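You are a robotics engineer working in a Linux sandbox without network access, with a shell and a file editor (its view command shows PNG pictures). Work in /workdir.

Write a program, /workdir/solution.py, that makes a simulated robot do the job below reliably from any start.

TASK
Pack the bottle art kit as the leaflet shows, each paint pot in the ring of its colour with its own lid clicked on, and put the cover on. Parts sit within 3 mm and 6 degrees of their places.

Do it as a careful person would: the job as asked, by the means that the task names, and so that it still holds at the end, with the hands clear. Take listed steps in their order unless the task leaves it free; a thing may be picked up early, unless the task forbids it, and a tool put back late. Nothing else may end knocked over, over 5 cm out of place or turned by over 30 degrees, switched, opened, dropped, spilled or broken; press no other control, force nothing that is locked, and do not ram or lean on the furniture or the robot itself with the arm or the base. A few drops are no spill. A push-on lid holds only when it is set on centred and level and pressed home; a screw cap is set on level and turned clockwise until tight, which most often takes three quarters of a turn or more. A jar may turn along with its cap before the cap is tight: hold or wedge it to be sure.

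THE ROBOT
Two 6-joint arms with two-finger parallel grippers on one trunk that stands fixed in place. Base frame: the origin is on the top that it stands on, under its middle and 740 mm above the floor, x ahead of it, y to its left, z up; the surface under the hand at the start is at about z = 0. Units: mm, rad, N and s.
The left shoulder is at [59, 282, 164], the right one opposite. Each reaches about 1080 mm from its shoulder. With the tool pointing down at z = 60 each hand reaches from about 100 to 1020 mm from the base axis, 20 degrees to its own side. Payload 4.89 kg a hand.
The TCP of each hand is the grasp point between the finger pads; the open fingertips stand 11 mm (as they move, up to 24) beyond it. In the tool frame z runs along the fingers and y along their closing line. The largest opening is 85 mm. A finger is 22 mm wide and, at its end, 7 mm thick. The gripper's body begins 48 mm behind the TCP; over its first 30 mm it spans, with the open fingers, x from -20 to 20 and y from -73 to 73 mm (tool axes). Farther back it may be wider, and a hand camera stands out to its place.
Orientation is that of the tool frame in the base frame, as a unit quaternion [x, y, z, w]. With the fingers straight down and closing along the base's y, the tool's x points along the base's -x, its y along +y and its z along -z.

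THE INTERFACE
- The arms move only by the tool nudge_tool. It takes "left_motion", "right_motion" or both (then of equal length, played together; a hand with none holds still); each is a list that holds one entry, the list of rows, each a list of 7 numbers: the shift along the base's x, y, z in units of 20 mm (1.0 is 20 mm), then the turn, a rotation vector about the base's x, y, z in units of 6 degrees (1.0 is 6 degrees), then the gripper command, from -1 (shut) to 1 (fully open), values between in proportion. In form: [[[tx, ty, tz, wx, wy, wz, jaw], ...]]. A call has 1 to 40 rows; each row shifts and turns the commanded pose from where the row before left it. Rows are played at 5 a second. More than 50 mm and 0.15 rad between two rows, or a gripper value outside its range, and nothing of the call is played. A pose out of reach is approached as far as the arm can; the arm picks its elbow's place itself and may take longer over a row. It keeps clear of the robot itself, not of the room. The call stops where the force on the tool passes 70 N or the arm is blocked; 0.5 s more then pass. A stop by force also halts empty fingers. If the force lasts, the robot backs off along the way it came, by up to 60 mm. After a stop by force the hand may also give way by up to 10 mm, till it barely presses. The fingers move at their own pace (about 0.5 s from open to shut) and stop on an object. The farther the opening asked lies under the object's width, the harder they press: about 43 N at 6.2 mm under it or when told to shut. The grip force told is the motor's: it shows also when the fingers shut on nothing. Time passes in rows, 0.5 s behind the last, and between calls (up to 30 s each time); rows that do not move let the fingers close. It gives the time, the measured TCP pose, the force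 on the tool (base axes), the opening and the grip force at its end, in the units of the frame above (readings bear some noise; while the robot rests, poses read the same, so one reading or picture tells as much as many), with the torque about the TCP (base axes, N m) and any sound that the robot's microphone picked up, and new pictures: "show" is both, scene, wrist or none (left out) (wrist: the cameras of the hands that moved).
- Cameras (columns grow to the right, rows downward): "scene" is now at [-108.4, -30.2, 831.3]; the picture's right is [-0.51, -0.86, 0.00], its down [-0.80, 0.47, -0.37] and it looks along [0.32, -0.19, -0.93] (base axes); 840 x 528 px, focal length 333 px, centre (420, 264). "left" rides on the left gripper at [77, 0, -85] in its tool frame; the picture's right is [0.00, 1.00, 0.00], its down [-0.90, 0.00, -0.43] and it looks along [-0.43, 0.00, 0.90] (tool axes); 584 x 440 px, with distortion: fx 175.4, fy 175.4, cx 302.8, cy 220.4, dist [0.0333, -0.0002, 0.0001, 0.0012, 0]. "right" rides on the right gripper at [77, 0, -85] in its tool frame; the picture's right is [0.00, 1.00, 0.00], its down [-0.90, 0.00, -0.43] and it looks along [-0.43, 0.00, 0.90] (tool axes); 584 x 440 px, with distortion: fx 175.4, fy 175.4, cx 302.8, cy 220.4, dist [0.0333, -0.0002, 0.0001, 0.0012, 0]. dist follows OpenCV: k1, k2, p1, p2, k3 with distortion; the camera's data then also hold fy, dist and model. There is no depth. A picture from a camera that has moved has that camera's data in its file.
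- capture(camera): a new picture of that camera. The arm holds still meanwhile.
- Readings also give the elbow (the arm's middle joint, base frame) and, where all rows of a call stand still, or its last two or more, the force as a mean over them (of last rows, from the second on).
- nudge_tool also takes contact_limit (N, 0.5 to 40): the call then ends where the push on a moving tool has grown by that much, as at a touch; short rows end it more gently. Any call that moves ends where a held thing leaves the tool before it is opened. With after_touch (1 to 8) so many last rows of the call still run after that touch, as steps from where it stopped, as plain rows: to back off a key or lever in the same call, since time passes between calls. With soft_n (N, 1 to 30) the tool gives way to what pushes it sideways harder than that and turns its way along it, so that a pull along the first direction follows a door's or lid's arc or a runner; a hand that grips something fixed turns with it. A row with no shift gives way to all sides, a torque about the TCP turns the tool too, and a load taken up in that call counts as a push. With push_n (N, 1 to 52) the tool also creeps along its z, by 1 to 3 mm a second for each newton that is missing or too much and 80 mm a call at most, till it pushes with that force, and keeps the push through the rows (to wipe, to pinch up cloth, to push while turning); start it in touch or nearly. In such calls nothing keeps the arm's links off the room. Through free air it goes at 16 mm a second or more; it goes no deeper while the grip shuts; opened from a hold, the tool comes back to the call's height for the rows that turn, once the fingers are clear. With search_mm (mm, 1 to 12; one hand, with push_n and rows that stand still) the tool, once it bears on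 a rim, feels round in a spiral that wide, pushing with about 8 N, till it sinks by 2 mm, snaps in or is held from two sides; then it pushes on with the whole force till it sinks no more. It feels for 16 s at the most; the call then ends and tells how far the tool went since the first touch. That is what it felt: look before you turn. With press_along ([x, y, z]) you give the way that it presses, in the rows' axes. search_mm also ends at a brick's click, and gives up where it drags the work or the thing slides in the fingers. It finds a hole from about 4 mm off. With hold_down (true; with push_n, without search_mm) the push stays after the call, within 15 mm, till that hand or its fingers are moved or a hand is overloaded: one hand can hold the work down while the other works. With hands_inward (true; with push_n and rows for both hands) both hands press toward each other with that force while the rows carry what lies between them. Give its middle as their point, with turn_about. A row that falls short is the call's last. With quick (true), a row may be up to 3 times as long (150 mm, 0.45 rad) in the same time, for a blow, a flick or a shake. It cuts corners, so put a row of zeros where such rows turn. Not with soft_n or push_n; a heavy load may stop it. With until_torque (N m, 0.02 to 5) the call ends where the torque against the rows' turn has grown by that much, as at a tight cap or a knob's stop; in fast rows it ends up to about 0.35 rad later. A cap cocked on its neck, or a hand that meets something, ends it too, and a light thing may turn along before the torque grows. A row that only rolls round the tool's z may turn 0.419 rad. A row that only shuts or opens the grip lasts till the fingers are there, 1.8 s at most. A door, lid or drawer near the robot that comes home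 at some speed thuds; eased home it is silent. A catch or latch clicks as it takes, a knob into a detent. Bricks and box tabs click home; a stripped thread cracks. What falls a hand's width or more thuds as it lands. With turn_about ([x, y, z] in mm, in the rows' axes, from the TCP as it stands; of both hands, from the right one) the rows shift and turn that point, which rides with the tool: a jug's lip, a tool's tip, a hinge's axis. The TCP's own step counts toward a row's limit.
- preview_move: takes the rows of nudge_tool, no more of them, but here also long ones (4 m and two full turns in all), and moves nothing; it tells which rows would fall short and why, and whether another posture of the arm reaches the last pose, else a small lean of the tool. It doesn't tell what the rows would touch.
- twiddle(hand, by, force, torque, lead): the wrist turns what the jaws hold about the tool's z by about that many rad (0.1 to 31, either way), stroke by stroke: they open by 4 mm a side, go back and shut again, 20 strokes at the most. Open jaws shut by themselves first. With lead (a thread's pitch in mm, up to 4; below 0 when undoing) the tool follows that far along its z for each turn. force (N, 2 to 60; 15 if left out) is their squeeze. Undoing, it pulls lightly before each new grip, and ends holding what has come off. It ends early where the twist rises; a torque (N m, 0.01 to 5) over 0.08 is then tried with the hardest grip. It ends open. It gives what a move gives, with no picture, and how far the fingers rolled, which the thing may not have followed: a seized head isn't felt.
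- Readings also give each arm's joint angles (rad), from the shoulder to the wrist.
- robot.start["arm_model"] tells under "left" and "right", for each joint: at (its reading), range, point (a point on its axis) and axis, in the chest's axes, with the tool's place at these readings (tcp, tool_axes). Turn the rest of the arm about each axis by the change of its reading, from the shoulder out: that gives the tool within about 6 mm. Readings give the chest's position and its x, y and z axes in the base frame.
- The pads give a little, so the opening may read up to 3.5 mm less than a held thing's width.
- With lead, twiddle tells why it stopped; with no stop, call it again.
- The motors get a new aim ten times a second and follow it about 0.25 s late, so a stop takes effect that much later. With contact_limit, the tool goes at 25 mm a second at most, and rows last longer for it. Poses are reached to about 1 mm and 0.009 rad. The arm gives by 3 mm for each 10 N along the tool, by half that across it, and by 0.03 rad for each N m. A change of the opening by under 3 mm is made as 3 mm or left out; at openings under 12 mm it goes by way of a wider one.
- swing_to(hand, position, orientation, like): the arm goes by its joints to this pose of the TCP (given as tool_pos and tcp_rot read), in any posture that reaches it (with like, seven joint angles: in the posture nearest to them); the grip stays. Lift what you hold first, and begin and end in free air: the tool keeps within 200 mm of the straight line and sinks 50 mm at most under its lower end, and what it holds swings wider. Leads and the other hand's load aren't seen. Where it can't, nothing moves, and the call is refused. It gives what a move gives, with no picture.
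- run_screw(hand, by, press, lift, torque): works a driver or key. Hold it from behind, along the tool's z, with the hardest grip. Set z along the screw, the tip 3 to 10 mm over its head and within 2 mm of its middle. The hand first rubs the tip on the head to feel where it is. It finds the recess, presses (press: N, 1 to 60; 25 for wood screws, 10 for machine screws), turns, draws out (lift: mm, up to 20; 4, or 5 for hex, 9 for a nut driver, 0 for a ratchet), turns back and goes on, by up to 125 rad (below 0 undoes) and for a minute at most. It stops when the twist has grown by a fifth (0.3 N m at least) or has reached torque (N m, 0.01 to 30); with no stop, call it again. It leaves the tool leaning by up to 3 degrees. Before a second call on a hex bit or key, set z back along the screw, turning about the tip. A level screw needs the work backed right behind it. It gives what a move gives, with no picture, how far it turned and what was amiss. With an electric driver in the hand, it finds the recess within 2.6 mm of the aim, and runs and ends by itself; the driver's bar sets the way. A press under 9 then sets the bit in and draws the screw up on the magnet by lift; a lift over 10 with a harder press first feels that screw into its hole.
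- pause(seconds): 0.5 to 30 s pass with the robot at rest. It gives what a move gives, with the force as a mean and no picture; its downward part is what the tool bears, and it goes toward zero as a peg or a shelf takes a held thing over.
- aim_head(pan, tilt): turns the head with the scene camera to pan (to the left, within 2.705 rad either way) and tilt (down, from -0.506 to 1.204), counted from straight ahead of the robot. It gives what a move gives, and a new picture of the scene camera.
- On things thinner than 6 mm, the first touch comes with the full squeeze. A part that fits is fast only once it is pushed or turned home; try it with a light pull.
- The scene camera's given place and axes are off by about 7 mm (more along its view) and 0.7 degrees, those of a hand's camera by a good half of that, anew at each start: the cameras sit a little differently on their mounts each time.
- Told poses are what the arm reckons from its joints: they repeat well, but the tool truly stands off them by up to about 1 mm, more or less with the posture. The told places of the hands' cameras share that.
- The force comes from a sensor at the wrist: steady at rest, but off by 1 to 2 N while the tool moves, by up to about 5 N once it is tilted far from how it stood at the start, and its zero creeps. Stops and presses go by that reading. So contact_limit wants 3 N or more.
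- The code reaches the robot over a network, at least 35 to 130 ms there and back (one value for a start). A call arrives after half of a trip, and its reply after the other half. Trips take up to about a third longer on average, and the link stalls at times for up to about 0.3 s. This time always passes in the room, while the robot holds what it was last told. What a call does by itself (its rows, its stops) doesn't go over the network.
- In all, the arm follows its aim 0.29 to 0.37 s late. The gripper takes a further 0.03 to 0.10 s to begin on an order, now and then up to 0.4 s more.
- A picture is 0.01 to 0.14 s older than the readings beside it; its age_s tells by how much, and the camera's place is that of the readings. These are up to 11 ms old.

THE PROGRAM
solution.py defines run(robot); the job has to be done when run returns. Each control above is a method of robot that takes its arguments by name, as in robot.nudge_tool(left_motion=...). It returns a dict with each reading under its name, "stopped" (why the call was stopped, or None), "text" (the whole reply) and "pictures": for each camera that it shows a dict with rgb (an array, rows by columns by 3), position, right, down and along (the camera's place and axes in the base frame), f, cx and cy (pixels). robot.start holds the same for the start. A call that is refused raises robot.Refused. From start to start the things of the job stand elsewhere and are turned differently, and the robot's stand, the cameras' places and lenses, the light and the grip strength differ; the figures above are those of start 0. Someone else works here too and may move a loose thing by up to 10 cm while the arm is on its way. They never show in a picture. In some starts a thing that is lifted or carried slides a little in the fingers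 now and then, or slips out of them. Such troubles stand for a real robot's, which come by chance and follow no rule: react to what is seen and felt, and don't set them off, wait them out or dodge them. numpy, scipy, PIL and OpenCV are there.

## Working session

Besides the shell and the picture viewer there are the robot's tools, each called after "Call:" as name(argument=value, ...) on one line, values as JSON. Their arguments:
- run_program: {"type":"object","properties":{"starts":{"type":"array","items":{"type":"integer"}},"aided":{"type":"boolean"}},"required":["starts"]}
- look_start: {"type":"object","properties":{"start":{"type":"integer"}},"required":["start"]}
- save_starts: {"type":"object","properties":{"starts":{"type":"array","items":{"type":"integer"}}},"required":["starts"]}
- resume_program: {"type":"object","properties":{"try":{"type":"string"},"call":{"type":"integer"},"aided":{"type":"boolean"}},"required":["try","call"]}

Start 0 reads:
clock: 0.0
left_tool_pos: [594.5, 282.8, 330.5]
left_tcp_rot: [0.0, 1.0, 0.0, 0.001]
left_ft_force: [0.0, 0.0, 0.0]
left_wrist_torque: [0.0, 0.0, 0.0]
left_gripper_width: 85.0
left_finger_force: 0.1
left_joint angles: [0.005, 0.103, 0.0, 1.506, 1.609, 1.571, 0.005]
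left_elbow: [103.0, 413.0, 586.9]
right_tool_pos: [534.7, -169.0, 273.7]
right_tcp_rot: [0.0, 1.0, 0.0, 0.0]
right_ft_force: [0.0, 0.0, 0.0]
right_wrist_torque: [0.0, 0.0, 0.0]
right_gripper_width: 85.0
right_finger_force: 0.2
right_joint angles: [0.234, 0.082, 0.0, 1.672, 1.754, 1.571, 0.234]
right_elbow: [92.0, -405.2, 588.0]
chest position: [-0.1, -0.1, 164.1]
chest axes: [[1.0, 0.0, 0.0], [0.0, 1.0, 0.0], [0.0, 0.0, 1.0]]
head pan, tilt: [-0.531, 1.189]
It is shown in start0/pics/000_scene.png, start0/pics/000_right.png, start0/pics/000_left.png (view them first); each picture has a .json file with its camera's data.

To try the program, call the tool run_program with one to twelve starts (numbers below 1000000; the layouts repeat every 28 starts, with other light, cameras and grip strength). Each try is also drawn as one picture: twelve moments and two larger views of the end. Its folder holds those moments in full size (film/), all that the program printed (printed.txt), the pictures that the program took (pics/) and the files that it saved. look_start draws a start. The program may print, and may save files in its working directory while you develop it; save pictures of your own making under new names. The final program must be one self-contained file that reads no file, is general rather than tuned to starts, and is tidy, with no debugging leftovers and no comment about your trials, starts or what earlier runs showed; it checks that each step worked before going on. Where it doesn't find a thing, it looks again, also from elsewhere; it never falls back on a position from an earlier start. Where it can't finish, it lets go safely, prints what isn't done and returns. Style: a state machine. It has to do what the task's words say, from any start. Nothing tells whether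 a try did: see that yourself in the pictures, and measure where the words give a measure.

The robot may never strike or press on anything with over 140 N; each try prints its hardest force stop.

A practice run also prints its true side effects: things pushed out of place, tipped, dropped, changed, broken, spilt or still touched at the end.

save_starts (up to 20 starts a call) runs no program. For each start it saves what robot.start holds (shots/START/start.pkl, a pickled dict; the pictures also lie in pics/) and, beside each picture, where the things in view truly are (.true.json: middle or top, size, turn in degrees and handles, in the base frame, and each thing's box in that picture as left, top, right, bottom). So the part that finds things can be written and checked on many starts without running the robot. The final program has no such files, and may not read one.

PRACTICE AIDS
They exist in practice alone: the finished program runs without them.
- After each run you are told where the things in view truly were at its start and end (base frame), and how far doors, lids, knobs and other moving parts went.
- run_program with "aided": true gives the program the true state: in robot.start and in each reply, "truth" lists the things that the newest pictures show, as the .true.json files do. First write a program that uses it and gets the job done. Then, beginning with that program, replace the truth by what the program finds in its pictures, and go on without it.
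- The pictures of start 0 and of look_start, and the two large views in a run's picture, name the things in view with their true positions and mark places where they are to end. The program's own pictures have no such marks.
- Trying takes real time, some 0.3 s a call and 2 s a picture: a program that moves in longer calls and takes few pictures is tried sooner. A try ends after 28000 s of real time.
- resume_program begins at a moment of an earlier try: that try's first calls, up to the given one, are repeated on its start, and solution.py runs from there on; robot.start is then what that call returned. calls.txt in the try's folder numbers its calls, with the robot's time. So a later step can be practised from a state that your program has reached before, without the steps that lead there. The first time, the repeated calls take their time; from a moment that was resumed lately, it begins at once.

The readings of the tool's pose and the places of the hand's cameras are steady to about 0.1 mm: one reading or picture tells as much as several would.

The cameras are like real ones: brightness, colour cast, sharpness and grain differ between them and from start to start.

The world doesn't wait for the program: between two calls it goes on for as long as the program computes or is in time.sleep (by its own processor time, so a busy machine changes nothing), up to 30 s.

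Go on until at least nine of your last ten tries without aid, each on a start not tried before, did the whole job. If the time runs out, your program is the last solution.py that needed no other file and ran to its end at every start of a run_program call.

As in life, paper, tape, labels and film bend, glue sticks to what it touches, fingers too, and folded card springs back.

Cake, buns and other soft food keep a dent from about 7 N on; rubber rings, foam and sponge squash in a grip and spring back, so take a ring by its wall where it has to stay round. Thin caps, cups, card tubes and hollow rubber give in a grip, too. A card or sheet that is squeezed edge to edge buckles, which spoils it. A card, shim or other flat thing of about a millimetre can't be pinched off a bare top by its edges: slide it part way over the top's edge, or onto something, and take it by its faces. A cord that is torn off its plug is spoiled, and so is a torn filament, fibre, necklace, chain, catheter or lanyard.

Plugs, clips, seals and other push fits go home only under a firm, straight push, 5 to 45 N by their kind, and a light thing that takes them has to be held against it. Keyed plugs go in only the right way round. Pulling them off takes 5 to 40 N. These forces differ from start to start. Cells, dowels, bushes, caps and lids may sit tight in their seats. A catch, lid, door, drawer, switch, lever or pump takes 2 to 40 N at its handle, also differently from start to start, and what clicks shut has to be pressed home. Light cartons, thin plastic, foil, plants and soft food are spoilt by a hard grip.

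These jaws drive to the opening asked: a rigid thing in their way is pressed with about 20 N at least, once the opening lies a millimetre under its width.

```bash
cd /workdir; ls -la . start0 start0/pics; cat start0/pics/*.json; nproc; free -g
```

```text
.:
total 16
drwxr-xr-x  4 agent agent 4096 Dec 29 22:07 .
drwxr-xr-x 22 root  root  4096 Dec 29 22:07 ..
drwxr-xr-x  2 agent agent 4096 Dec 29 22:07 pics
drwxr-xr-x  3 agent agent 4096 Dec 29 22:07 start0

start0:
total 12
drwxr-xr-x 3 agent agent 4096 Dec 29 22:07 .
drwxr-xr-x 4 agent agent 4096 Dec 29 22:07 ..
drwxr-xr-x 2 agent agent 4096 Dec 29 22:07 pics

start0/pics:
total 1316
drwxr-xr-x 2 agent agent   4096 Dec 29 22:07 .
drwxr-xr-x 3 agent agent   4096 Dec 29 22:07 ..
-rw-r--r-- 1 agent agent    271 Jan  1  1970 000_left.json
-rw-r--r-- 1 agent agent 321070 Jan  1  1970 000_left.png
-rw-r--r-- 1 agent agent    273 Jan  1  1970 000_right.json
-rw-r--r-- 1 agent agent 299574 Jan  1  1970 000_right.png
-rw-r--r-- 1 agent agent    197 Jan  1  1970 000_scene.json
-rw-r--r-- 1 agent agent 699410 Jan  1  1970 000_scene.png
{"position": [518.1, 282.7, 413.9], "right": [0.0003, 1.0, -0.0008], "down": [0.9022, 0.0001, 0.4314], "along": [0.4314, -0.0008, -0.9022], "f": 175.4, "cx": 302.8, "cy": 220.4, "fy": 175.4, "dist": [0.0333, -0.0002, 0.0001, 0.0012, 0], "model": "radial", "age_s": 0.049}{"position": [458.6, -167.8, 359.9], "right": [-0.0009, 1.0, -0.0008], "down": [0.9029, 0.0011, 0.4297], "along": [0.4297, -0.0004, -0.9029], "f": 175.4, "cx": 302.8, "cy": 220.4, "fy": 175.4, "dist": [0.0333, -0.0002, 0.0001, 0.0012, 0], "model": "radial", "age_s": 0.024}{"position": [-108.4, -30.2, 831.3], "right": [-0.5057, -0.8627, 0.0], "down": [-0.8004, 0.4691, -0.3732], "along": [0.3219, -0.1887, -0.9278], "f": 333.0, "cx":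 420.0, "cy": 264.0, "age_s": 0.023}2
               total        used        free      shared  buff/cache   available
Mem:               3           0           3           0           0           3
Swap:              0           0           0
```

View /workdir/start0/pics/000_scene.png

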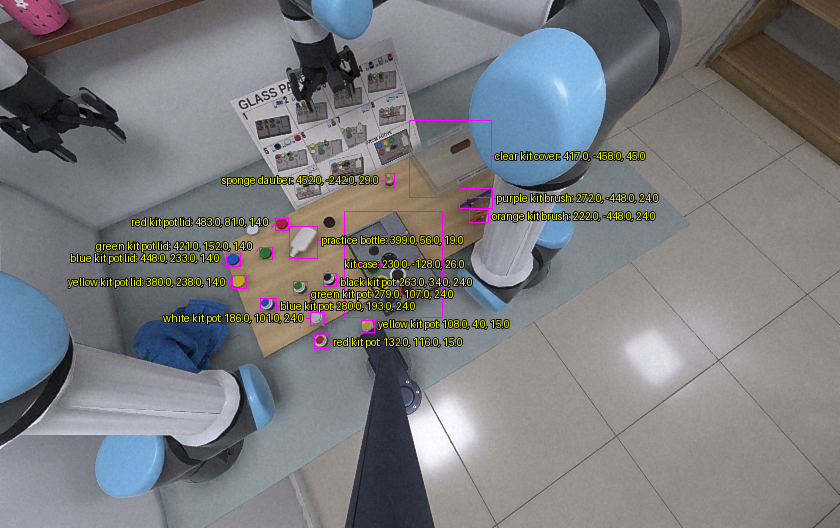

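View /workdir/start0/pics/000_right.png

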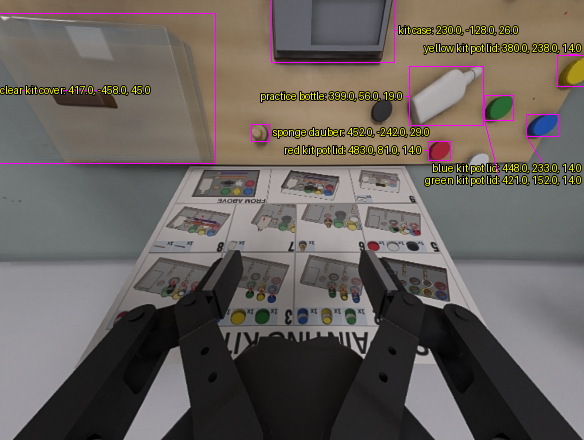

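View /workdir/start0/pics/000_left.png

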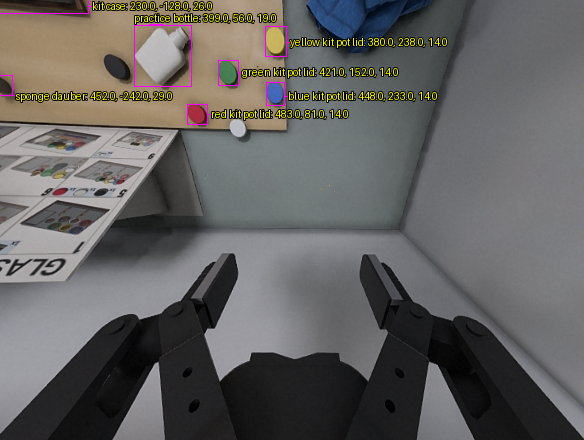

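Call:
save_starts(starts=[0,1,2,3,4,5,6,7,8,9,10,11,12,13])

```text
shots/0: start.pkl, pics/000_scene.true.json, pics/000_right.true.json, pics/000_left.true.json
shots/1: start.pkl, pics/000_scene.true.json, pics/000_right.true.json, pics/000_left.true.json
shots/2: start.pkl, pics/000_scene.true.json, pics/000_right.true.json, pics/000_left.true.json
shots/3: start.pkl, pics/000_scene.true.json, pics/000_right.true.json, pics/000_left.true.json
shots/4: start.pkl, pics/000_scene.true.json, pics/000_right.true.json, pics/000_left.true.json
shots/5: start.pkl, pics/000_scene.true.json, pics/000_right.true.json, pics/000_left.true.json
shots/6: start.pkl, pics/000_scene.true.json, pics/000_right.true.json, pics/000_left.true.json
shots/7: start.pkl, pics/000_scene.true.json, pics/000_right.true.json, pics/000_left.true.json
shots/8: start.pkl, pics/000_scene.true.json, pics/000_right.true.json, pics/000_left.true.json
shots/9: start.pkl, pics/000_scene.true.json, pics/000_right.true.json, pics/000_left.true.json
shots/10: start.pkl, pics/000_scene.true.json, pics/000_right.true.json, pics/000_left.true.json
shots/11: start.pkl, pics/000_scene.true.json, pics/000_right.true.json, pics/000_left.true.json
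shots/12: start.pkl, pics/000_scene.true.json, pics/000_right.true.json, pics/000_left.true.json
shots/13: start.pkl, pics/000_scene.true.json, pics/000_right.true.json, pics/000_left.true.json
```

Call:
look_start(start=1)

```text
clock: 0.0
left_tool_pos: [542.6, 292.0, 317.8]
left_tcp_rot: [0.0, 1.0, 0.0, 0.0]
left_ft_force: [0.0, 0.0, 0.0]
left_wrist_torque: [0.0, 0.0, 0.0]
left_gripper_width: 85.2
left_finger_force: 0.1
left_joint angles: [-0.012, -0.023, 0.0, 1.669, 1.646, 1.571, -0.012]
left_elbow: [50.1, 413.0, 589.0]
right_tool_pos: [549.8, -109.7, 302.1]
right_tcp_rot: [0.0, 1.0, 0.0, 0.0]
right_ft_force: [0.0, 0.0, 0.0]
right_wrist_torque: [0.0, 0.0, 0.0]
right_gripper_width: 85.2
right_finger_force: 0.0
right_joint angles: [0.332, 0.175, 0.0, 1.494, 1.67, 1.571, 0.332]
right_elbow: [128.1, -389.1, 583.0]
chest position: [-0.2, 0.1, 164.1]
chest axes: [[1.0, 0.0004, 0.0], [-0.0004, 1.0, 0.0], [0.0, 0.0, 1.0]]
head pan, tilt: [-0.079, 1.164]
pictures: runs/002_start1/pics/000_scene.png, runs/002_start1/pics/000_right.png, runs/002_start1/pics/000_left.png
```

```bash
cd /workdir; ls -laR . | head -60; python3 -c "import cv2, scipy, numpy, PIL; print(cv2.__version__, scipy.__version__, numpy.__version__, PIL.__version__)"; python3 --version; pip list 2>/dev/null
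```

```text
.:
total 24
drwxr-xr-x  6 agent agent 4096 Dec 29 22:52 .
drwxr-xr-x 22 root  root  4096 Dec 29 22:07 ..
drwxr-xr-x  2 agent agent 4096 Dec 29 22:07 pics
drwxr-xr-x  3 agent agent 4096 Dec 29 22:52 runs
drwxr-xr-x 16 agent agent 4096 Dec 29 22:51 shots
drwxr-xr-x  3 agent agent 4096 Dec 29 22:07 start0

./pics:
total 8
drwxr-xr-x 2 agent agent 4096 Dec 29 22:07 .
drwxr-xr-x 6 agent agent 4096 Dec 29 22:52 ..

./runs:
total 12
drwxr-xr-x 3 agent agent 4096 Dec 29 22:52 .
drwxr-xr-x 6 agent agent 4096 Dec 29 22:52 ..
drwxr-xr-x 3 agent agent 4096 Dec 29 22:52 002_start1

./runs/002_start1:
total 12
drwxr-xr-x 3 agent agent 4096 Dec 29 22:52 .
drwxr-xr-x 3 agent agent 4096 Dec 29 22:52 ..
drwxr-xr-x 2 agent agent 4096 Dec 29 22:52 pics

./runs/002_start1/pics:
total 1312
drwxr-xr-x 2 agent agent   4096 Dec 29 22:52 .
drwxr-xr-x 3 agent agent   4096 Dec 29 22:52 ..
-rw-r--r-- 1 agent agent    270 Jan  1  1970 000_left.json
-rw-r--r-- 1 agent agent 339730 Jan  1  1970 000_left.png
-rw-r--r-- 1 agent agent    270 Jan  1  1970 000_right.json
-rw-r--r-- 1 agent agent 304130 Jan  1  1970 000_right.png
-rw-r--r-- 1 agent agent    193 Jan  1  1970 000_scene.json
-rw-r--r-- 1 agent agent 673150 Jan  1  1970 000_scene.png

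./shots:
total 64
drwxr-xr-x 16 agent agent 4096 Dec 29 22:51 .
drwxr-xr-x  6 agent agent 4096 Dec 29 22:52 ..
drwxr-xr-x  3 agent agent 4096 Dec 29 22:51 0
drwxr-xr-x  3 agent agent 4096 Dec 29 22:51 1
drwxr-xr-x  3 agent agent 4096 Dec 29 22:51 10
drwxr-xr-x  3 agent agent 4096 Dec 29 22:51 11
drwxr-xr-x  3 agent agent 4096 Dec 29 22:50 12
drwxr-xr-x  3 agent agent 4096 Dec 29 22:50 13
drwxr-xr-x  3 agent agent 4096 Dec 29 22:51 2
drwxr-xr-x  3 agent agent 4096 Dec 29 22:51 3
drwxr-xr-x  3 agent agent 4096 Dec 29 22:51 4
drwxr-xr-x  3 agent agent 4096 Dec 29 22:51 5
drwxr-xr-x  3 agent agent 4096 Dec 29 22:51 6
drwxr-xr-x  3 agent agent 4096 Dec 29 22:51 7
drwxr-xr-x  3 agent agent 4096 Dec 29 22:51 8
drwxr-xr-x  3 agent agent 4096 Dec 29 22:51 9

./shots/0:
total 2824
drwxr-xr-x  3 agent agent    4096 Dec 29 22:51 .
drwxr-xr-x 16 agent agent    4096 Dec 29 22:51 ..
4.12.0 1.16.1 2.3.5 12.3.0
Python 3.13.15
```

View /workdir/runs/002_start1/pics/000_scene.png

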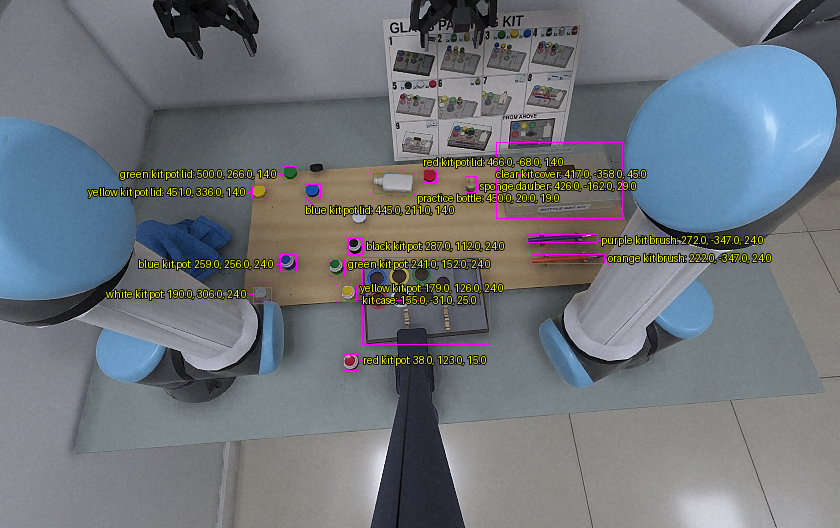

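```bash
cd /workdir; ls shots/0 shots/0/pics; cat shots/0/pics/000_scene.true.json; echo; python3 -c "
import pickle
d=pickle.load(open('shots/0/start.pkl','rb'))
for k,v in d.items():
    if k=='pictures':
        for c,p in v.items(): print(c,{a:(b.shape if a=='rgb' else b) for a,b in p.items()})
    else: print(k,repr(v))
"
```

```text
shots/0:
pics
start.pkl

shots/0/pics:
000_left.json
000_left.png
000_left.true.json
000_right.json
000_right.png
000_right.true.json
000_scene.json
000_scene.png
000_scene.true.json
{"time_s": 0.0, "things": [{"name": "kit case", "centre": [230.0, -128.0, 26.0], "size": [252.0, 162.0, 34.0], "yaw": -1.0, "tilt": 0, "foot_top_z": [9.0, 43.0], "box": [344, 211, 442, 317]}, {"name": "blue kit pot", "centre": [280.0, 193.0, 24.0], "size": [28.0, 28.0, 30.0], "yaw": 5.0, "tilt": 0, "foot_top_z": [9.0, 39.0], "box": [260, 298, 276, 311]}, {"name": "yellow kit pot", "centre": [108.0, 4.0, 15.0], "size": [28.0, 28.0, 30.0], "yaw": 123.0, "tilt": 0, "foot_top_z": [0.0, 30.0], "box": [361, 320, 374, 332]}, {"name": "green kit pot", "centre": [279.0, 107.0, 24.0], "size": [28.0, 28.0, 30.0], "yaw": -107.0, "tilt": 0, "foot_top_z": [9.0, 39.0], "box": [293, 281, 307, 295]}, {"name": "red kit pot", "centre": [132.0, 116.0, 15.0], "size": [28.0, 28.0, 30.0], "yaw": 90.0, "tilt": 0, "foot_top_z": [0.0, 30.0], "box": [314, 334, 329, 348]}, {"name": "white kit pot", "centre": [186.0, 101.0, 24.0], "size": [28.0, 28.0, 30.0], "yaw": 95.0, "tilt": 0, "foot_top_z": [9.0, 39.0], "box": [310, 312, 324, 325]}, {"name": "black kit pot", "centre": [263.0, 34.0, 24.0], "size": [28.0, 28.0, 30.0], "yaw": -178.0, "tilt": 0, "foot_top_z": [9.0, 39.0], "box": [323, 273, 336, 286]}, {"name": "practice bottle", "centre": [399.0, 56.0, 19.0], "size": [46.0, 92.0, 19.0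], "yaw": 33.0, "tilt": 0, "foot_top_z": [9.0, 28.0], "box": [289, 226, 317, 258]}, {"name": "sponge dauber", "centre": [452.0, -242.0, 29.0], "size": [26.0, 26.0, 40.0], "yaw": 178.0, "tilt": 0, "foot_top_z": [9.0, 49.0], "box": [385, 173, 394, 187]}, {"name": "orange kit brush", "centre": [222.0, -448.0, 24.0], "size": [159.0, 10.0, 10.0], "yaw": -90.0, "tilt": 9, "foot_top_z": [18.0, 30.0], "box": [469, 209, 488, 222]}, {"name": "purple kit brush", "centre": [272.0, -448.0, 24.0], "size": [159.0, 10.0, 10.0], "yaw": -90.0, "tilt": 9, "foot_top_z": [18.0, 30.0], "box": [459, 188, 492, 208]}, {"name": "clear kit cover", "centre": [417.0, -458.0, 45.0], "size": [249.0, 159.0, 72.0], "yaw": -90.0, "tilt": 0, "foot_top_z": [9.0, 81.0], "box": [409, 120, 491, 197]}, {"name": "blue kit pot lid", "centre": [448.0, 233.0, 14.0], "size": [31.0, 31.0, 11.0], "yaw": 64.0, "tilt": 0, "foot_top_z": [9.0, 20.0], "box": [226, 253, 240, 266]}, {"name": "yellow kit pot lid", "centre": [380.0, 238.0, 14.0], "size": [31.0, 31.0, 11.0], "yaw": -60.0, "tilt": 0, "foot_top_z": [9.0, 20.0], "box": [232, 275, 246, 288]}, {"name": "green kit pot lid", "centre": [421.0, 152.0, 14.0], "size": [31.0, 31.0, 11.0], "yaw": -24.0, "tilt": 0, "foot_top_z": [9.0, 20.0], "box": [259, 247, 272, 259]}, {"name": "red kit pot lid", "centre": [483.0, 81.0, 14.0], "size": [31.0, 31.0, 11.0], "yaw": -14.0, "tilt": 0, "foot_top_z": [9.0, 20.0], "box": [275, 218, 288, 230]}]}
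stopped None
text 'clock: 0.0\nleft_tool_pos: [594.5, 282.8, 330.5]\nleft_tcp_rot: [0.0, 1.0, 0.0, 0.001]\nleft_ft_force: [0.0, 0.0, 0.0]\nleft_wrist_torque: [0.0, 0.0, 0.0]\nleft_gripper_width: 85.0\nleft_finger_force: 0.1\nleft_joint angles: [0.005, 0.103, 0.0, 1.506, 1.609, 1.571, 0.005]\nleft_elbow: [103.0, 413.0, 586.9]\nright_tool_pos: [534.7, -169.0, 273.7]\nright_tcp_rot: [0.0, 1.0, 0.0, 0.0]\nright_ft_force: [0.0, 0.0, 0.0]\nright_wrist_torque: [0.0, 0.0, 0.0]\nright_gripper_width: 85.0\nright_finger_force: 0.2\nright_joint angles: [0.234, 0.082, 0.0, 1.672, 1.754, 1.571, 0.234]\nright_elbow: [92.0, -405.2, 588.0]\nchest position: [-0.1, -0.1, 164.1]\nchest axes: [[1.0, 0.0, 0.0], [0.0, 1.0, 0.0], [0.0, 0.0, 1.0]]\nhead pan, tilt: [-0.531, 1.189]'
clock 0.0
left_tool_pos [594.5, 282.8, 330.5]
left_tcp_rot [0.0, 1.0, 0.0, 0.001]
left_ft_force [0.0, 0.0, 0.0]
left_wrist_torque [0.0, 0.0, 0.0]
left_gripper_width 85.0
left_finger_force 0.1
left_joint angles [0.005, 0.103, 0.0, 1.506, 1.609, 1.571, 0.005]
left_elbow [103.0, 413.0, 586.9]
right_tool_pos [534.7, -169.0, 273.7]
right_tcp_rot [0.0, 1.0, 0.0, 0.0]
right_ft_force [0.0, 0.0, 0.0]
right_wrist_torque [0.0, 0.0, 0.0]
right_gripper_width 85.0
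right_finger_force 0.2
right_joint angles [0.234, 0.082, 0.0, 1.672, 1.754, 1.571, 0.234]
right_elbow [92.0, -405.2, 588.0]
chest position [-0.1, -0.1, 164.1]
chest axes [[1.0, 0.0, 0.0], [0.0, 1.0, 0.0], [0.0, 0.0, 1.0]]
head pan, tilt [-0.531, 1.189]
scene {'position': array([-108.4,  -30.2,  831.3]), 'right': array([-0.5057, -0.8627,  0.    ]), 'down': array([-0.8004,  0.4691, -0.3732]), 'along': array([ 0.3219, -0.1887, -0.9278]), 'f': 333.0, 'cx': 420.0, 'cy': 264.0, 'age_s': 0.023, 'rgb': (528, 840, 3)}
right {'position': array([ 458.6, -167.8,  359.9]), 'right': array([-9.e-04,  1.e+00, -8.e-04]), 'down': array([0.9029, 0.0011, 0.4297]), 'along': array([ 4.297e-01, -4.000e-04, -9.029e-01]), 'f': 175.4, 'cx': 302.8, 'cy': 220.4, 'fy': 175.4, 'dist': array([ 0.0333, -0.0002,  0.0001,  0.0012,  0.    ]), 'model': 'radial', 'age_s': 0.024, 'rgb': (440, 584, 3)}
left {'position': array([518.1, 282.7, 413.9]), 'right': array([ 3.e-04,  1.e+00, -8.e-04]), 'down': array([9.022e-01, 1.000e-04, 4.314e-01]), 'along': array([ 4.314e-01, -8.000e-04, -9.022e-01]), 'f': 175.4, 'cx': 302.8, 'cy': 220.4, 'fy': 175.4, 'dist': array([ 0.0333, -0.0002,  0.0001,  0.0012,  0.    ]), 'model': 'radial', 'age_s': 0.049, 'rgb': (440, 584, 3)}
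arm_model {'left': {'at': [0.00593, 0.10228, 0.0, 1.5057, 1.60919, 1.57027, 0.00541], 'range': [[-2.96706, 2.96706], [-1.65806, 1.95477], [0.0, 0.0], [0.03491, 2.86234], [-1.15192, 4.76475], [-2.96706, 2.96706], [-3.05433, 3.05433]], 'point': [[60.0, 420.0, 0.0], [59.2, 282.0, 0.0], [59.2, 282.0, 0.0], [103.3, 412.7, 422.8], [495.1, 410.4, 408.3], [494.3, 283.4, 408.3], [594.4, 282.8, 308.4]], 'axis': [[0.0, 0.0, -1.0], [0.0059, 1.0, 0.0], [0.0, 0.0, 0.0], [0.0059, 1.0, 0.0], [-0.0059, -1.0, 0.0], [1.0, -0.0059, 0.0013], [-0.0013, 0.0005, 1.0]], 'slides': [False, False, False, False, False, False, False], 'tcp': [594.6, 282.7, 166.3], 'tool_axes': [[-1.0, 0.0005, -0.0013], [0.0005, 1.0, -0.0005], [0.0013, -0.0005, -1.0]]}, 'right': {'at': [0.23457, 0.08238, 0.0, 1.67237, 1.75423, 1.5708, 0.23387], 'range': [[-2.96706, 2.96706], [-1.65806, 1.95477], [0.0, 0.0], [0.03491, 2.86234], [-1.15192, 4.76475], [-2.96706, 2.96706], [-3.05433, 3.05433]], 'point': [[60.0, -420.0, 0.0], [27.9, -285.8, 0.0], [27.9, -285.8, 0.0], [92.4, -405.1, 423.6], [467.2, -315.5, 351.8], [437.7, -192.0, 351.8], [534.9, -168.8, 251.8]], 'axis': [[0.0, 0.0, 1.0], [-0.2324, 0.9726, 0.0], [0.0, 0.0, 0.0], [-0.2324, 0.9726, 0.0], [0.2324, -0.9726, 0.0], [-0.9726, -0.2324, 0.0007], [-0.0007, -0.0002, -1.0]], 'slides': [False, False, False, False, False, False, False], 'tcp': [534.8, -168.8, 109.7], 'tool_axes': [[-1.0, -0.0007, 0.0007], [-0.0007, 1.0, -0.0002], [-0.0007, -0.0002, -1.0]]}}
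```

Call:
save_starts(starts=[14,15,16,17,18,19,20,21,22,23,24,25,26,27])

```text
shots/14: start.pkl, pics/000_scene.true.json, pics/000_right.true.json, pics/000_left.true.json
shots/15: start.pkl, pics/000_scene.true.json, pics/000_right.true.json, pics/000_left.true.json
shots/16: start.pkl, pics/000_scene.true.json, pics/000_right.true.json, pics/000_left.true.json
shots/17: start.pkl, pics/000_scene.true.json, pics/000_right.true.json, pics/000_left.true.json
shots/18: start.pkl, pics/000_scene.true.json, pics/000_right.true.json, pics/000_left.true.json
shots/19: start.pkl, pics/000_scene.true.json, pics/000_right.true.json, pics/000_left.true.json
shots/20: start.pkl, pics/000_scene.true.json, pics/000_right.true.json, pics/000_left.true.json
shots/21: start.pkl, pics/000_scene.true.json, pics/000_right.true.json, pics/000_left.true.json
shots/22: start.pkl, pics/000_scene.true.json, pics/000_right.true.json, pics/000_left.true.json
shots/23: start.pkl, pics/000_scene.true.json, pics/000_right.true.json, pics/000_left.true.json
shots/24: start.pkl, pics/000_scene.true.json, pics/000_right.true.json, pics/000_left.true.json
shots/25: start.pkl, pics/000_scene.true.json, pics/000_right.true.json, pics/000_left.true.json
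shots/26: start.pkl, pics/000_scene.true.json, pics/000_right.true.json, pics/000_left.true.json
shots/27: start.pkl, pics/000_scene.true.json, pics/000_right.true.json, pics/000_left.true.json
```

```bash
cd /workdir; cat > tab.py <<'E'
import json,pickle,glob
for s in range(28):
    T={}
    for c in ['scene','left','right']:
        for t in json.load(open(f'shots/{s}/pics/000_{c}.true.json'))['things']:
            T[t['name']]=t
    d=pickle.load(open(f'shots/{s}/start.pkl','rb'))
    print('==',s,d['left_tool_pos'],d['right_tool_pos'],d['head pan, tilt'],d['pictures']['scene']['position'],d['chest position'], d['pictures']['scene']['f'], d['pictures']['left']['f'], d['pictures']['right']['f'])
    print('  '+'; '.join(f"{n.replace(' kit','').replace('kit ','')} {[int(v) for v in t['centre']]} {int(t['yaw']) if not 'pot' in n else ''}{' tilt%d'%t['tilt'] if t['tilt'] and 'brush' not in n else ''}" for n,t in T.items()))
E
python3 tab.py
```

```text
== 0 [594.5, 282.8, 330.5] [534.7, -169.0, 273.7] [-0.531, 1.189] [-108.4  -30.2  831.3] [-0.1, -0.1, 164.1] 333.0 175.4 175.4
  case [230, -128, 26] -1; blue pot [280, 193, 24] ; yellow pot [108, 4, 15] ; green pot [279, 107, 24] ; red pot [132, 116, 15] ; white pot [186, 101, 24] ; black pot [263, 34, 24] ; practice bottle [399, 56, 19] 33; sponge dauber [452, -242, 29] 178; orange brush [222, -448, 24] -90; purple brush [272, -448, 24] -90; clear cover [417, -458, 45] -90; blue pot lid [448, 233, 14] ; yellow pot lid [380, 238, 14] ; green pot lid [421, 152, 14] ; red pot lid [483, 81, 14] 
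== 1 [542.6, 292.0, 317.8] [549.8, -109.7, 302.1] [-0.079, 1.164] [-98.4  -4.9 832.7] [-0.2, 0.1, 164.1] 400.9 175.4 175.4
  case [155, -31, 25] -89 tilt6; blue pot [259, 256, 24] ; yellow pot [179, 126, 24] ; green pot [241, 152, 24] ; red pot [38, 123, 15] ; white pot [190, 306, 24] ; black pot [287, 112, 24] ; practice bottle [450, 20, 19] -11; sponge dauber [426, -162, 29] 94; orange brush [222, -347, 24] -90; purple brush [272, -347, 24] -90; clear cover [417, -358, 45] -90; blue pot lid [445, 211, 14] ; yellow pot lid [451, 336, 14] ; green pot lid [500, 266, 14] ; red pot lid [466, -68, 14] 
== 2 [501.7, 250.9, 274.6] [566.5, -209.1, 266.0] [-0.211, 1.114] [-95.7 -13.8 835.9] [0.0, -0.0, 164.0] 382.3 175.4 175.4
  case [262, -128, 26] -90; blue pot [332, 113, 24] ; yellow pot [179, 58, 24] ; green pot [285, 245, 24] ; red pot [194, 283, 24] ; white pot [83, 163, 15] ; black pot [114, -47, 15] ; practice bottle [449, 68, 19] 88; sponge dauber [382, -194, 29] 163; orange brush [222, -398, 24] -90; purple brush [272, -398, 24] -90; clear cover [373, -406, 45] 89; blue pot lid [418, 267, 14] ; yellow pot lid [441, -84, 14] ; green pot lid [372, 176, 14] ; red pot lid [496, 175, 14] 
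== 3 [581.7, 345.4, 345.1] [548.3, -121.1, 286.5] [-0.199, 1.154] [-98.6 -12.4 833.4] [0.2, 0.1, 164.0] 328.5 175.4 175.4
  case [217, -45, 26] -8; blue pot [297, 207, 24] ; yellow pot [46, 121, 15] ; green pot [304, 307, 24] ; red pot [222, 242, 24] ; white pot [169, 167, 24] ; black pot [224, 187, 24] ; practice bottle [431, -48, 19] -5; sponge dauber [355, -170, 29] -180; orange brush [222, -347, 24] -90; purple brush [272, -347, 24] -90; clear cover [417, -358, 45] -90; blue pot lid [388, 177, 14] ; yellow pot lid [455, 246, 14] ; green pot lid [430, 301, 14] ; red pot lid [479, 83, 14] 
== 4 [603.7, 143.0, 306.5] [556.3, -475.8, 259.8] [-0.246, 1.107] [-95.7 -16.1 836.4] [-0.0, 0.1, 163.9] 338.8 175.4 175.4
  case [262, -178, 26] -90; blue pot [241, 198, 24] ; yellow pot [91, -6, 15] ; green pot [318, 122, 24] ; red pot [118, 66, 15] ; white pot [175, 78, 24] ; black pot [287, 12, 24] ; practice bottle [434, -142, 19] 86; sponge dauber [469, -290, 29] 120; purple brush [273, -447, 24] -90; clear cover [417, -458, 45] -90; blue pot lid [393, -38, 14] ; yellow pot lid [525, 124, 5] ; green pot lid [381, 46, 14] ; red pot lid [346, 224, 14] ; white pot lid [438, 197, 14] 
== 5 [522.4, 380.9, 279.5] [545.8, -128.2, 266.0] [-0.375, 1.131] [-100.1  -23.6  834.8] [-0.2, 0.2, 163.9] 314.8 175.4 175.4
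  case [262, -78, 26] -90; blue pot [337, 118, 24] ; yellow pot [55, 136, 15] ; green pot [118, 11, 15] ; red pot [180, 224, 24] ; white pot [44, 275, 15] ; black pot [274, 285, 24] ; practice bottle [419, 17, 19] 178; sponge dauber [330, -273, 29] 104; orange brush [222, -348, 24] -90; purple brush [272, -348, 24] -90; clear cover [428, -433, 45] -172; blue pot lid [375, 287, 14] ; yellow pot lid [520, 175, 10]  tilt20; green pot lid [372, 168, 14] ; red pot lid [422, -73, 14] 
== 6 [528.0, 190.4, 283.5] [544.4, -239.2, 349.9] [-0.18, 1.159] [-98.8 -11.1 833. ] [0.0, 0.0, 164.1] 367.3 175.4 175.4
  case [127, -168, 24] -2 tilt4; blue pot [234, 203, 24] ; yellow pot [187, 144, 24] ; green pot [331, 35, 24] ; red pot [176, 219, 24] ; white pot [170, 324, 24] ; black pot [328, 101, 24] ; practice bottle [341, -46, 19] 66; sponge dauber [440, -167, 29] -150; orange brush [204, -344, 24] -91; purple brush [254, -346, 24] -91; clear cover [370, -369, 45] -83; blue pot lid [442, 218, 14] ; yellow pot lid [499, 231, 14] ; green pot lid [448, 292, 14] ; red pot lid [356, 186, 14] 
== 7 [507.5, 240.2, 324.3] [583.2, -225.3, 276.6] [-0.162, 1.126] [-96.  -10.5 835.2] [0.0, 0.0, 163.8] 375.6 175.4 175.4
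  case [181, -153, 26] -180; blue pot [246, 231, 24] ; yellow pot [196, 118, 24] ; green pot [279, 296, 24] ; red pot [41, 238, 15] ; white pot [86, 122, 15] ; black pot [287, 112, 24] ; practice bottle [511, 208, 19] -119; sponge dauber [471, -193, 29] -163; orange brush [222, -348, 24] -90; purple brush [272, -348, 24] -90; clear cover [463, -411, 45] -10; blue pot lid [445, 1, 14] ; yellow pot lid [394, 269, 14] ; green pot lid [387, 182, 14] ; red pot lid [461, 57, 14] 
== 8 [485.0, 583.2, 265.3] [473.5, 31.2, 274.0] [-0.068, 1.134] [-95.9  -4.4 834.6] [-0.2, 0.1, 163.9] 313.5 175.4 175.4
  case [262, 22, 26] -90; blue pot [302, 277, 24] ; yellow pot [53, 264, 15] ; green pot [108, 113, 15] ; red pot [1, 179, 15] ; black pot [238, 327, 24] ; practice bottle [444, 71, 19] -149; sponge dauber [381, -75, 29] -80; orange brush [222, -248, 24] -90; purple brush [272, -248, 24] -90; clear cover [494, -316, 45] 8; blue pot lid [363, 314, 14] ; yellow pot lid [500, 349, 14] ; green pot lid [427, 155, 14] ; red pot lid [436, 352, 14] ; white pot lid [422, 277, 14] 
== 9 [490.9, 271.4, 339.4] [531.9, -178.9, 304.2] [-0.14, 1.068] [-91.4  -9.6 839.1] [-0.0, 0.1, 163.9] 392.5 175.4 175.4
  case [262, -78, 26] -90; blue pot [265, 300, 24] ; yellow pot [168, 177, 24] ; green pot [306, 208, 24] ; red pot [203, 127, 24] ; white pot [215, 325, 24] ; black pot [323, 302, 24] ; practice bottle [441, -47, 19] 60; sponge dauber [452, -161, 29] -39; orange brush [222, -348, 24] -90; purple brush [272, -348, 24] -90; clear cover [480, -473, 42] -158 tilt3; blue pot lid [481, 219, 14] ; yellow pot lid [386, 221, 14] ; green pot lid [373, 86, 14] ; red pot lid [423, 323, 14] 
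== 10 [509.0, 236.4, 333.2] [516.9, -218.9, 296.1] [-0.209, 1.089] [-93.9 -14.  837.6] [-0.0, -0.0, 163.9] 383.6 175.4 175.4
  case [225, -113, 26] 173; blue pot [251, 303, 24] ; yellow pot [221, 152, 24] ; green pot [307, 229, 24] ; red pot [170, 98, 24] ; white pot [76, 65, 15] ; black pot [341, 38, 24] ; practice bottle [432, -43, 19] -138; sponge dauber [419, -184, 29] 26; orange brush [222, -348, 24] -90; purple brush [272, -348, 24] -90; clear cover [480, -451, 42] -155 tilt3; blue pot lid [516, 175, 11]  tilt24; yellow pot lid [394, 321, 14] ; green pot lid [457, 330, 14] ; red pot lid [397, 60, 14] 
== 11 [514.6, 223.9, 340.0] [529.3, -185.9, 302.9] [-0.353, 1.028] [-92.2 -24.9 841.9] [-0.1, 0.1, 163.9] 363.9 175.4 175.4
  case [154, -140, 25] -177 tilt4; blue pot [225, 9, 24] ; yellow pot [115, 103, 15] ; green pot [287, 62, 24] ; red pot [148, 70, 14]  tilt90; white pot [185, 213, 24] ; black pot [288, 2, 24] ; practice bottle [407, 6, 19] 12; sponge dauber [329, -140, 29] 149; orange brush [222, -348, 24] -90; purple brush [272, -348, 24] -90; clear cover [417, -358, 45] -90; blue pot lid [357, 205, 14] ; yellow pot lid [502, 193, 14] ; green pot lid [476, 266, 14] ; red pot lid [451, 95, 14] 
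== 12 [535.3, 168.5, 335.2] [501.2, -252.1, 284.5] [-0.283, 1.122] [-97.5 -18.1 835.4] [-0.0, 0.1, 163.9] 401.9 175.4 175.4
  case [262, -178, 26] -90; blue pot [228, 48, 24] ; yellow pot [202, 0, 24] ; green pot [225, 154, 24] ; red pot [130, -6, 15] ; white pot [89, 123, 15] ; black pot [327, 205, 24] ; practice bottle [407, -117, 19] -164; sponge dauber [409, -198, 29] -130; orange brush [222, -448, 24] -90; purple brush [272, -448, 24] -90; clear cover [417, -458, 45] -90; blue pot lid [516, 117, 11]  tilt23; yellow pot lid [475, 49, 14] ; green pot lid [357, 12, 14] ; red pot lid [409, 31, 14] 
== 13 [616.9, 389.1, 253.6] [547.8, -124.3, 327.3] [-0.058, 1.114] [-94.3  -3.7 836. ] [0.2, 0.0, 164.0] 430.0 175.4 175.4
  case [262, -78, 26] -90; blue pot [305, 302, 24] ; yellow pot [147, 129, 15] ; green pot [337, 247, 24] ; red pot [194, 229, 24] ; black pot [284, 254, 24] ; practice bottle [441, -37, 19] 113; sponge dauber [452, -107, 29] -151; orange brush [222, -348, 24] -90; purple brush [272, -348, 24] -90; clear cover [417, -358, 45] -90; blue pot lid [415, 49, 14] ; yellow pot lid [471, 251, 14] ; green pot lid [474, 47, 14] ; red pot lid [512, 195, 12]  tilt30; white pot lid [393, 213, 14] 
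== 14 [524.6, 199.3, 298.5] [555.2, -364.0, 324.8] [-0.478, 1.126] [-102.4  -29.8  835.2] [0.1, -0.0, 164.2] 396.2 175.4 175.4
  case [166, -158, 26] 88; blue pot [263, 124, 24] ; yellow pot [200, 26, 24] ; green pot [299, 13, 24] ; red pot [173, 134, 24] ; white pot [180, 221, 24] ; black pot [244, 209, 24] ; practice bottle [434, -15, 19] 98; sponge dauber [420, -355, 29] -163; purple brush [272, -448, 24] -90; clear cover [490, -515, 45] -5; blue pot lid [440, 75, 14] ; yellow pot lid [397, -161, 14] ; green pot lid [404, -93, 14] ; red pot lid [512, 102, 12]  tilt31; white pot lid [441, 232, 14] 
== 15 [504.8, 245.2, 270.0] [538.6, -157.8, 288.6] [-0.058, 1.126] [-95.3  -3.7 835.2] [-0.1, 0.0, 164.0] 435.9 175.4 175.4
  case [262, -78, 26] -90; blue pot [129, -2, 15] ; yellow pot [202, 308, 24] ; green pot [271, 292, 24] ; red pot [59, 111, 15] ; white pot [114, 134, 15] ; black pot [287, 112, 24] ; practice bottle [412, 39, 19] 69; sponge dauber [478, -266, 29] 107; orange brush [222, -348, 24] -90; purple brush [272, -348, 24] -90; clear cover [463, -397, 45] 175; blue pot lid [513, 188, 12]  tilt28; yellow pot lid [350, 156, 14] ; green pot lid [438, 176, 14] ; red pot lid [422, 112, 14] 
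== 16 [579.0, 438.4, 279.9] [554.8, -86.4, 316.8] [-0.447, 1.196] [-106.6  -25.6  830.8] [-0.1, 0.0, 163.9] 336.9 175.4 175.4
  case [262, -78, 26] -90; blue pot [305, 120, 24] ; yellow pot [187, 280, 24] ; green pot [311, 245, 24] ; red pot [107, 92, 15] ; white pot [127, 196, 15] ; black pot [241, 172, 24] ; practice bottle [457, -26, 19] -11; sponge dauber [415, -184, 29] -35; orange brush [222, -348, 24] -90; purple brush [272, -348, 24] -90; clear cover [417, -358, 45] -90; blue pot lid [372, 265, 14] ; yellow pot lid [471, 83, 14] ; green pot lid [388, -1, 14] ; red pot lid [416, 172, 14] 
== 17 [481.8, 287.8, 258.0] [549.1, -117.3, 351.2] [-0.19, 1.124] [-96.3 -12.3 835.2] [-0.0, 0.1, 164.0] 339.9 175.4 175.4
  case [211, -107, 26] -90; blue pot [241, 102, 24] ; yellow pot [-4, 119, 15] ; green pot [279, 301, 24] ; red pot [67, 166, 15] ; white pot [112, 112, 15] ; black pot [310, 87, 24] ; practice bottle [407, -40, 19] -56; sponge dauber [324, -126, 29] -114; orange brush [222, -348, 24] -90; purple brush [272, -348, 24] -90; clear cover [417, -358, 45] -90; blue pot lid [439, 105, 14] ; yellow pot lid [376, 78, 14] ; green pot lid [421, 182, 14] ; red pot lid [499, 175, 14] 
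== 18 [506.1, 242.1, 352.5] [495.5, -263.2, 267.6] [-0.255, 1.096] [-95.  -16.9 837.2] [0.0, 0.1, 164.0] 375.6 175.4 175.4
  case [218, -169, 26] 180; blue pot [258, 59, 24] ; yellow pot [135, 65, 15] ; green pot [304, 197, 24] ; red pot [214, 137, 24] ; white pot [137, -10, 14]  tilt90; black pot [333, 65, 24] ; practice bottle [454, -118, 19] -171; sponge dauber [378, -258, 29] -135; orange brush [222, -448, 24] -90; purple brush [272, -448, 24] -90; clear cover [417, -458, 45] -90; blue pot lid [512, 167, 12]  tilt31; yellow pot lid [467, 36, 14] ; green pot lid [379, -76, 14] ; red pot lid [457, -34, 14] 
== 19 [611.3, 241.7, 286.8] [503.0, -248.2, 323.5] [-0.25, 1.112] [-96.  -16.3 836.1] [-0.1, -0.1, 163.9] 424.0 175.4 175.4
  case [207, -123, 26] 177; blue pot [241, 70, 24] ; yellow pot [217, 211, 24] ; green pot [269, 148, 24] ; red pot [135, 136, 14]  tilt90; white pot [139, 201, 14]  tilt90; black pot [309, 34, 24] ; practice bottle [441, -101, 19] -59; sponge dauber [471, -171, 29] -176; orange brush [222, -398, 24] -90; purple brush [272, -398, 24] -90; clear cover [417, -408, 45] -90; blue pot lid [523, 125, 5] ; yellow pot lid [467, 59, 14] ; green pot lid [492, 206, 14] ; red pot lid [400, 16, 14] 
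== 20 [555.2, 81.8, 350.2] [519.1, -316.2, 351.2] [-0.316, 1.107] [-97.  -20.6 836.4] [0.2, 0.1, 164.0] 315.6 175.4 175.4
  case [204, -114, 26] 90; blue pot [304, 178, 24] ; yellow pot [60, 151, 15] ; green pot [249, 249, 24] ; red pot [137, 83, 14]  tilt90; white pot [219, 157, 24] ; black pot [286, 88, 24] ; practice bottle [353, -51, 19] -66; sponge dauber [376, -315, 29] -141; orange brush [222, -397, 24] -90; purple brush [273, -397, 24] -90; clear cover [480, -475, 45] 24; blue pot lid [454, 117, 14] ; yellow pot lid [410, 227, 14] ; green pot lid [368, 51, 14] ; red pot lid [417, -135, 14] 
== 21 [456.9, 325.7, 305.6] [549.4, -113.7, 312.9] [-0.122, 1.155] [-97.9  -7.6 833.3] [0.2, -0.1, 164.1] 407.9 175.4 175.4
  case [262, -78, 26] -90; blue pot [239, 93, 24] ; yellow pot [49, 144, 15] ; green pot [341, 305, 24] ; red pot [120, 241, 15] ; white pot [101, 61, 15] ; black pot [281, 181, 24] ; practice bottle [462, -34, 19] -167; sponge dauber [435, -142, 29] 171; orange brush [222, -348, 24] -90; purple brush [272, -348, 24] -90; clear cover [417, -358, 45] -90; blue pot lid [470, 275, 14] ; yellow pot lid [471, 325, 14] ; green pot lid [383, -86, 14] ; red pot lid [392, 297, 14] 
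== 22 [556.6, 70.2, 257.7] [478.5, -401.6, 261.9] [-0.387, 1.11] [-98.8 -24.9 836.2] [0.2, 0.1, 163.8] 396.4 175.4 175.4
  case [160, -211, 26] 7 tilt4; blue pot [303, 203, 24] ; yellow pot [223, 91, 24] ; green pot [236, 195, 24] ; red pot [37, 115, 15] ; white pot [135, 91, 14]  tilt90; black pot [333, -6, 24] ; practice bottle [441, -175, 19] -126; sponge dauber [415, -280, 29] 82; purple brush [273, -447, 24] -90; clear cover [449, -533, 45] -27; blue pot lid [354, 189, 14] ; yellow pot lid [488, 216, 14] ; green pot lid [411, 132, 14] ; red pot lid [465, 146, 14] ; white pot lid [468, -58, 14] 
== 23 [555.4, 75.7, 280.1] [573.9, -383.8, 274.4] [-0.262, 1.147] [-99.  -16.4 833.8] [0.2, 0.1, 164.0] 418.4 175.4 175.4
  case [167, -201, 26] -8 tilt4; blue pot [299, 5, 24] ; yellow pot [67, 47, 15] ; green pot [247, 210, 24] ; red pot [178, 34, 24] ; white pot [60, 121, 15] ; black pot [112, -67, 15] ; practice bottle [422, -118, 19] -82; sponge dauber [411, -273, 29] -118; purple brush [273, -447, 24] -90; clear cover [407, -477, 45] 90; blue pot lid [475, 85, 14] ; yellow pot lid [468, 144, 14] ; green pot lid [386, 223, 14] ; red pot lid [377, 93, 14] ; white pot lid [457, 217, 14] 
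== 24 [616.6, 164.8, 266.5] [547.3, -263.9, 270.4] [-0.201, 1.101] [-94.7 -13.3 836.7] [0.2, -0.1, 164.0] 379.9 175.4 175.4
  case [262, -178, 26] -90; blue pot [231, 61, 24] ; yellow pot [66, -107, 15] ; green pot [287, 123, 24] ; red pot [123, 37, 15] ; white pot [193, 194, 24] ; black pot [297, 200, 24] ; practice bottle [432, -110, 19] 124; sponge dauber [405, -201, 29] 99; orange brush [222, -448, 24] -90; purple brush [272, -448, 24] -90; clear cover [417, -458, 45] -90; blue pot lid [467, 95, 14] ; yellow pot lid [356, 220, 14] ; green pot lid [362, 28, 14] ; red pot lid [456, -3, 14] 
== 25 [559.8, 251.8, 327.1] [584.3, -196.5, 356.8] [-0.058, 1.19] [-100.5   -3.5  831.1] [0.1, -0.1, 164.0] 411.1 175.4 175.4
  case [262, -78, 26] -90; blue pot [326, 182, 24] ; yellow pot [-8, 112, 15] ; green pot [246, 192, 24] ; red pot [185, 260, 24] ; white pot [201, 326, 24] ; black pot [249, 268, 24] ; practice bottle [446, 25, 19] 0; sponge dauber [457, -107, 29] -176; orange brush [222, -348, 24] -90; purple brush [272, -348, 24] -90; clear cover [417, -358, 45] -90; blue pot lid [399, -77, 14] ; yellow pot lid [514, 241, 11]  tilt26; green pot lid [374, 165, 14] ; red pot lid [381, 337, 14] 
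== 26 [529.6, 184.6, 283.6] [602.9, -383.4, 290.2] [-0.133, 1.127] [-95.9  -8.6 835.1] [-0.0, -0.0, 163.9] 419.7 175.4 175.4
  case [190, -164, 26] -1; blue pot [239, 223, 24] ; yellow pot [90, 58, 15] ; green pot [284, 277, 24] ; red pot [216, 127, 24] ; white pot [181, 187, 24] ; black pot [277, 127, 24] ; practice bottle [490, 235, 19] 178; sponge dauber [456, -170, 29] -82; orange brush [222, -347, 24] -90; purple brush [272, -347, 24] -90; clear cover [417, -358, 45] -90; blue pot lid [469, 94, 14] ; yellow pot lid [357, 266, 14] ; green pot lid [472, -30, 14] ; red pot lid [419, -15, 14] 
== 27 [609.9, 431.7, 306.7] [542.7, -141.4, 305.7] [-0.166, 1.145] [-97.5 -10.5 834. ] [-0.1, 0.0, 163.8] 330.8 175.4 175.4
  case [262, -78, 26] -90; blue pot [302, 189, 24] ; yellow pot [28, 80, 15] ; green pot [243, 83, 24] ; red pot [222, 272, 24] ; black pot [307, 92, 24] ; practice bottle [389, 45, 19] -1; sponge dauber [421, -273, 29] 42; orange brush [222, -348, 24] -90; purple brush [272, -348, 24] -90; clear cover [442, -407, 45] 178; blue pot lid [359, 299, 14] ; yellow pot lid [493, 255, 14] ; green pot lid [456, 313, 14] ; red pot lid [452, 74, 14] ; white pot lid [405, 192, 14] 
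```

```bash
cd /workdir; cat > mont.py <<'E'
import pickle,numpy as np,cv2,sys
for k in range(5):
    ims=[]
    for s in range(k*6,min(28,k*6+6)):
        d=pickle.load(open(f'shots/{s}/start.pkl','rb'))
        im=d['pictures']['scene']['rgb'][:,:,::-1].copy()
        cv2.putText(im,str(s),(10,30),0,1,(0,0,255),2)
        ims.append(im)
    while len(ims)<6: ims.append(ims[0]*0)
    cv2.imwrite(f'pics/m{k}.png',np.vstack([np.hstack(ims[i:i+2]) for i in (0,2,4)]))
E
python3 mont.py
```

```text
(no output)
```

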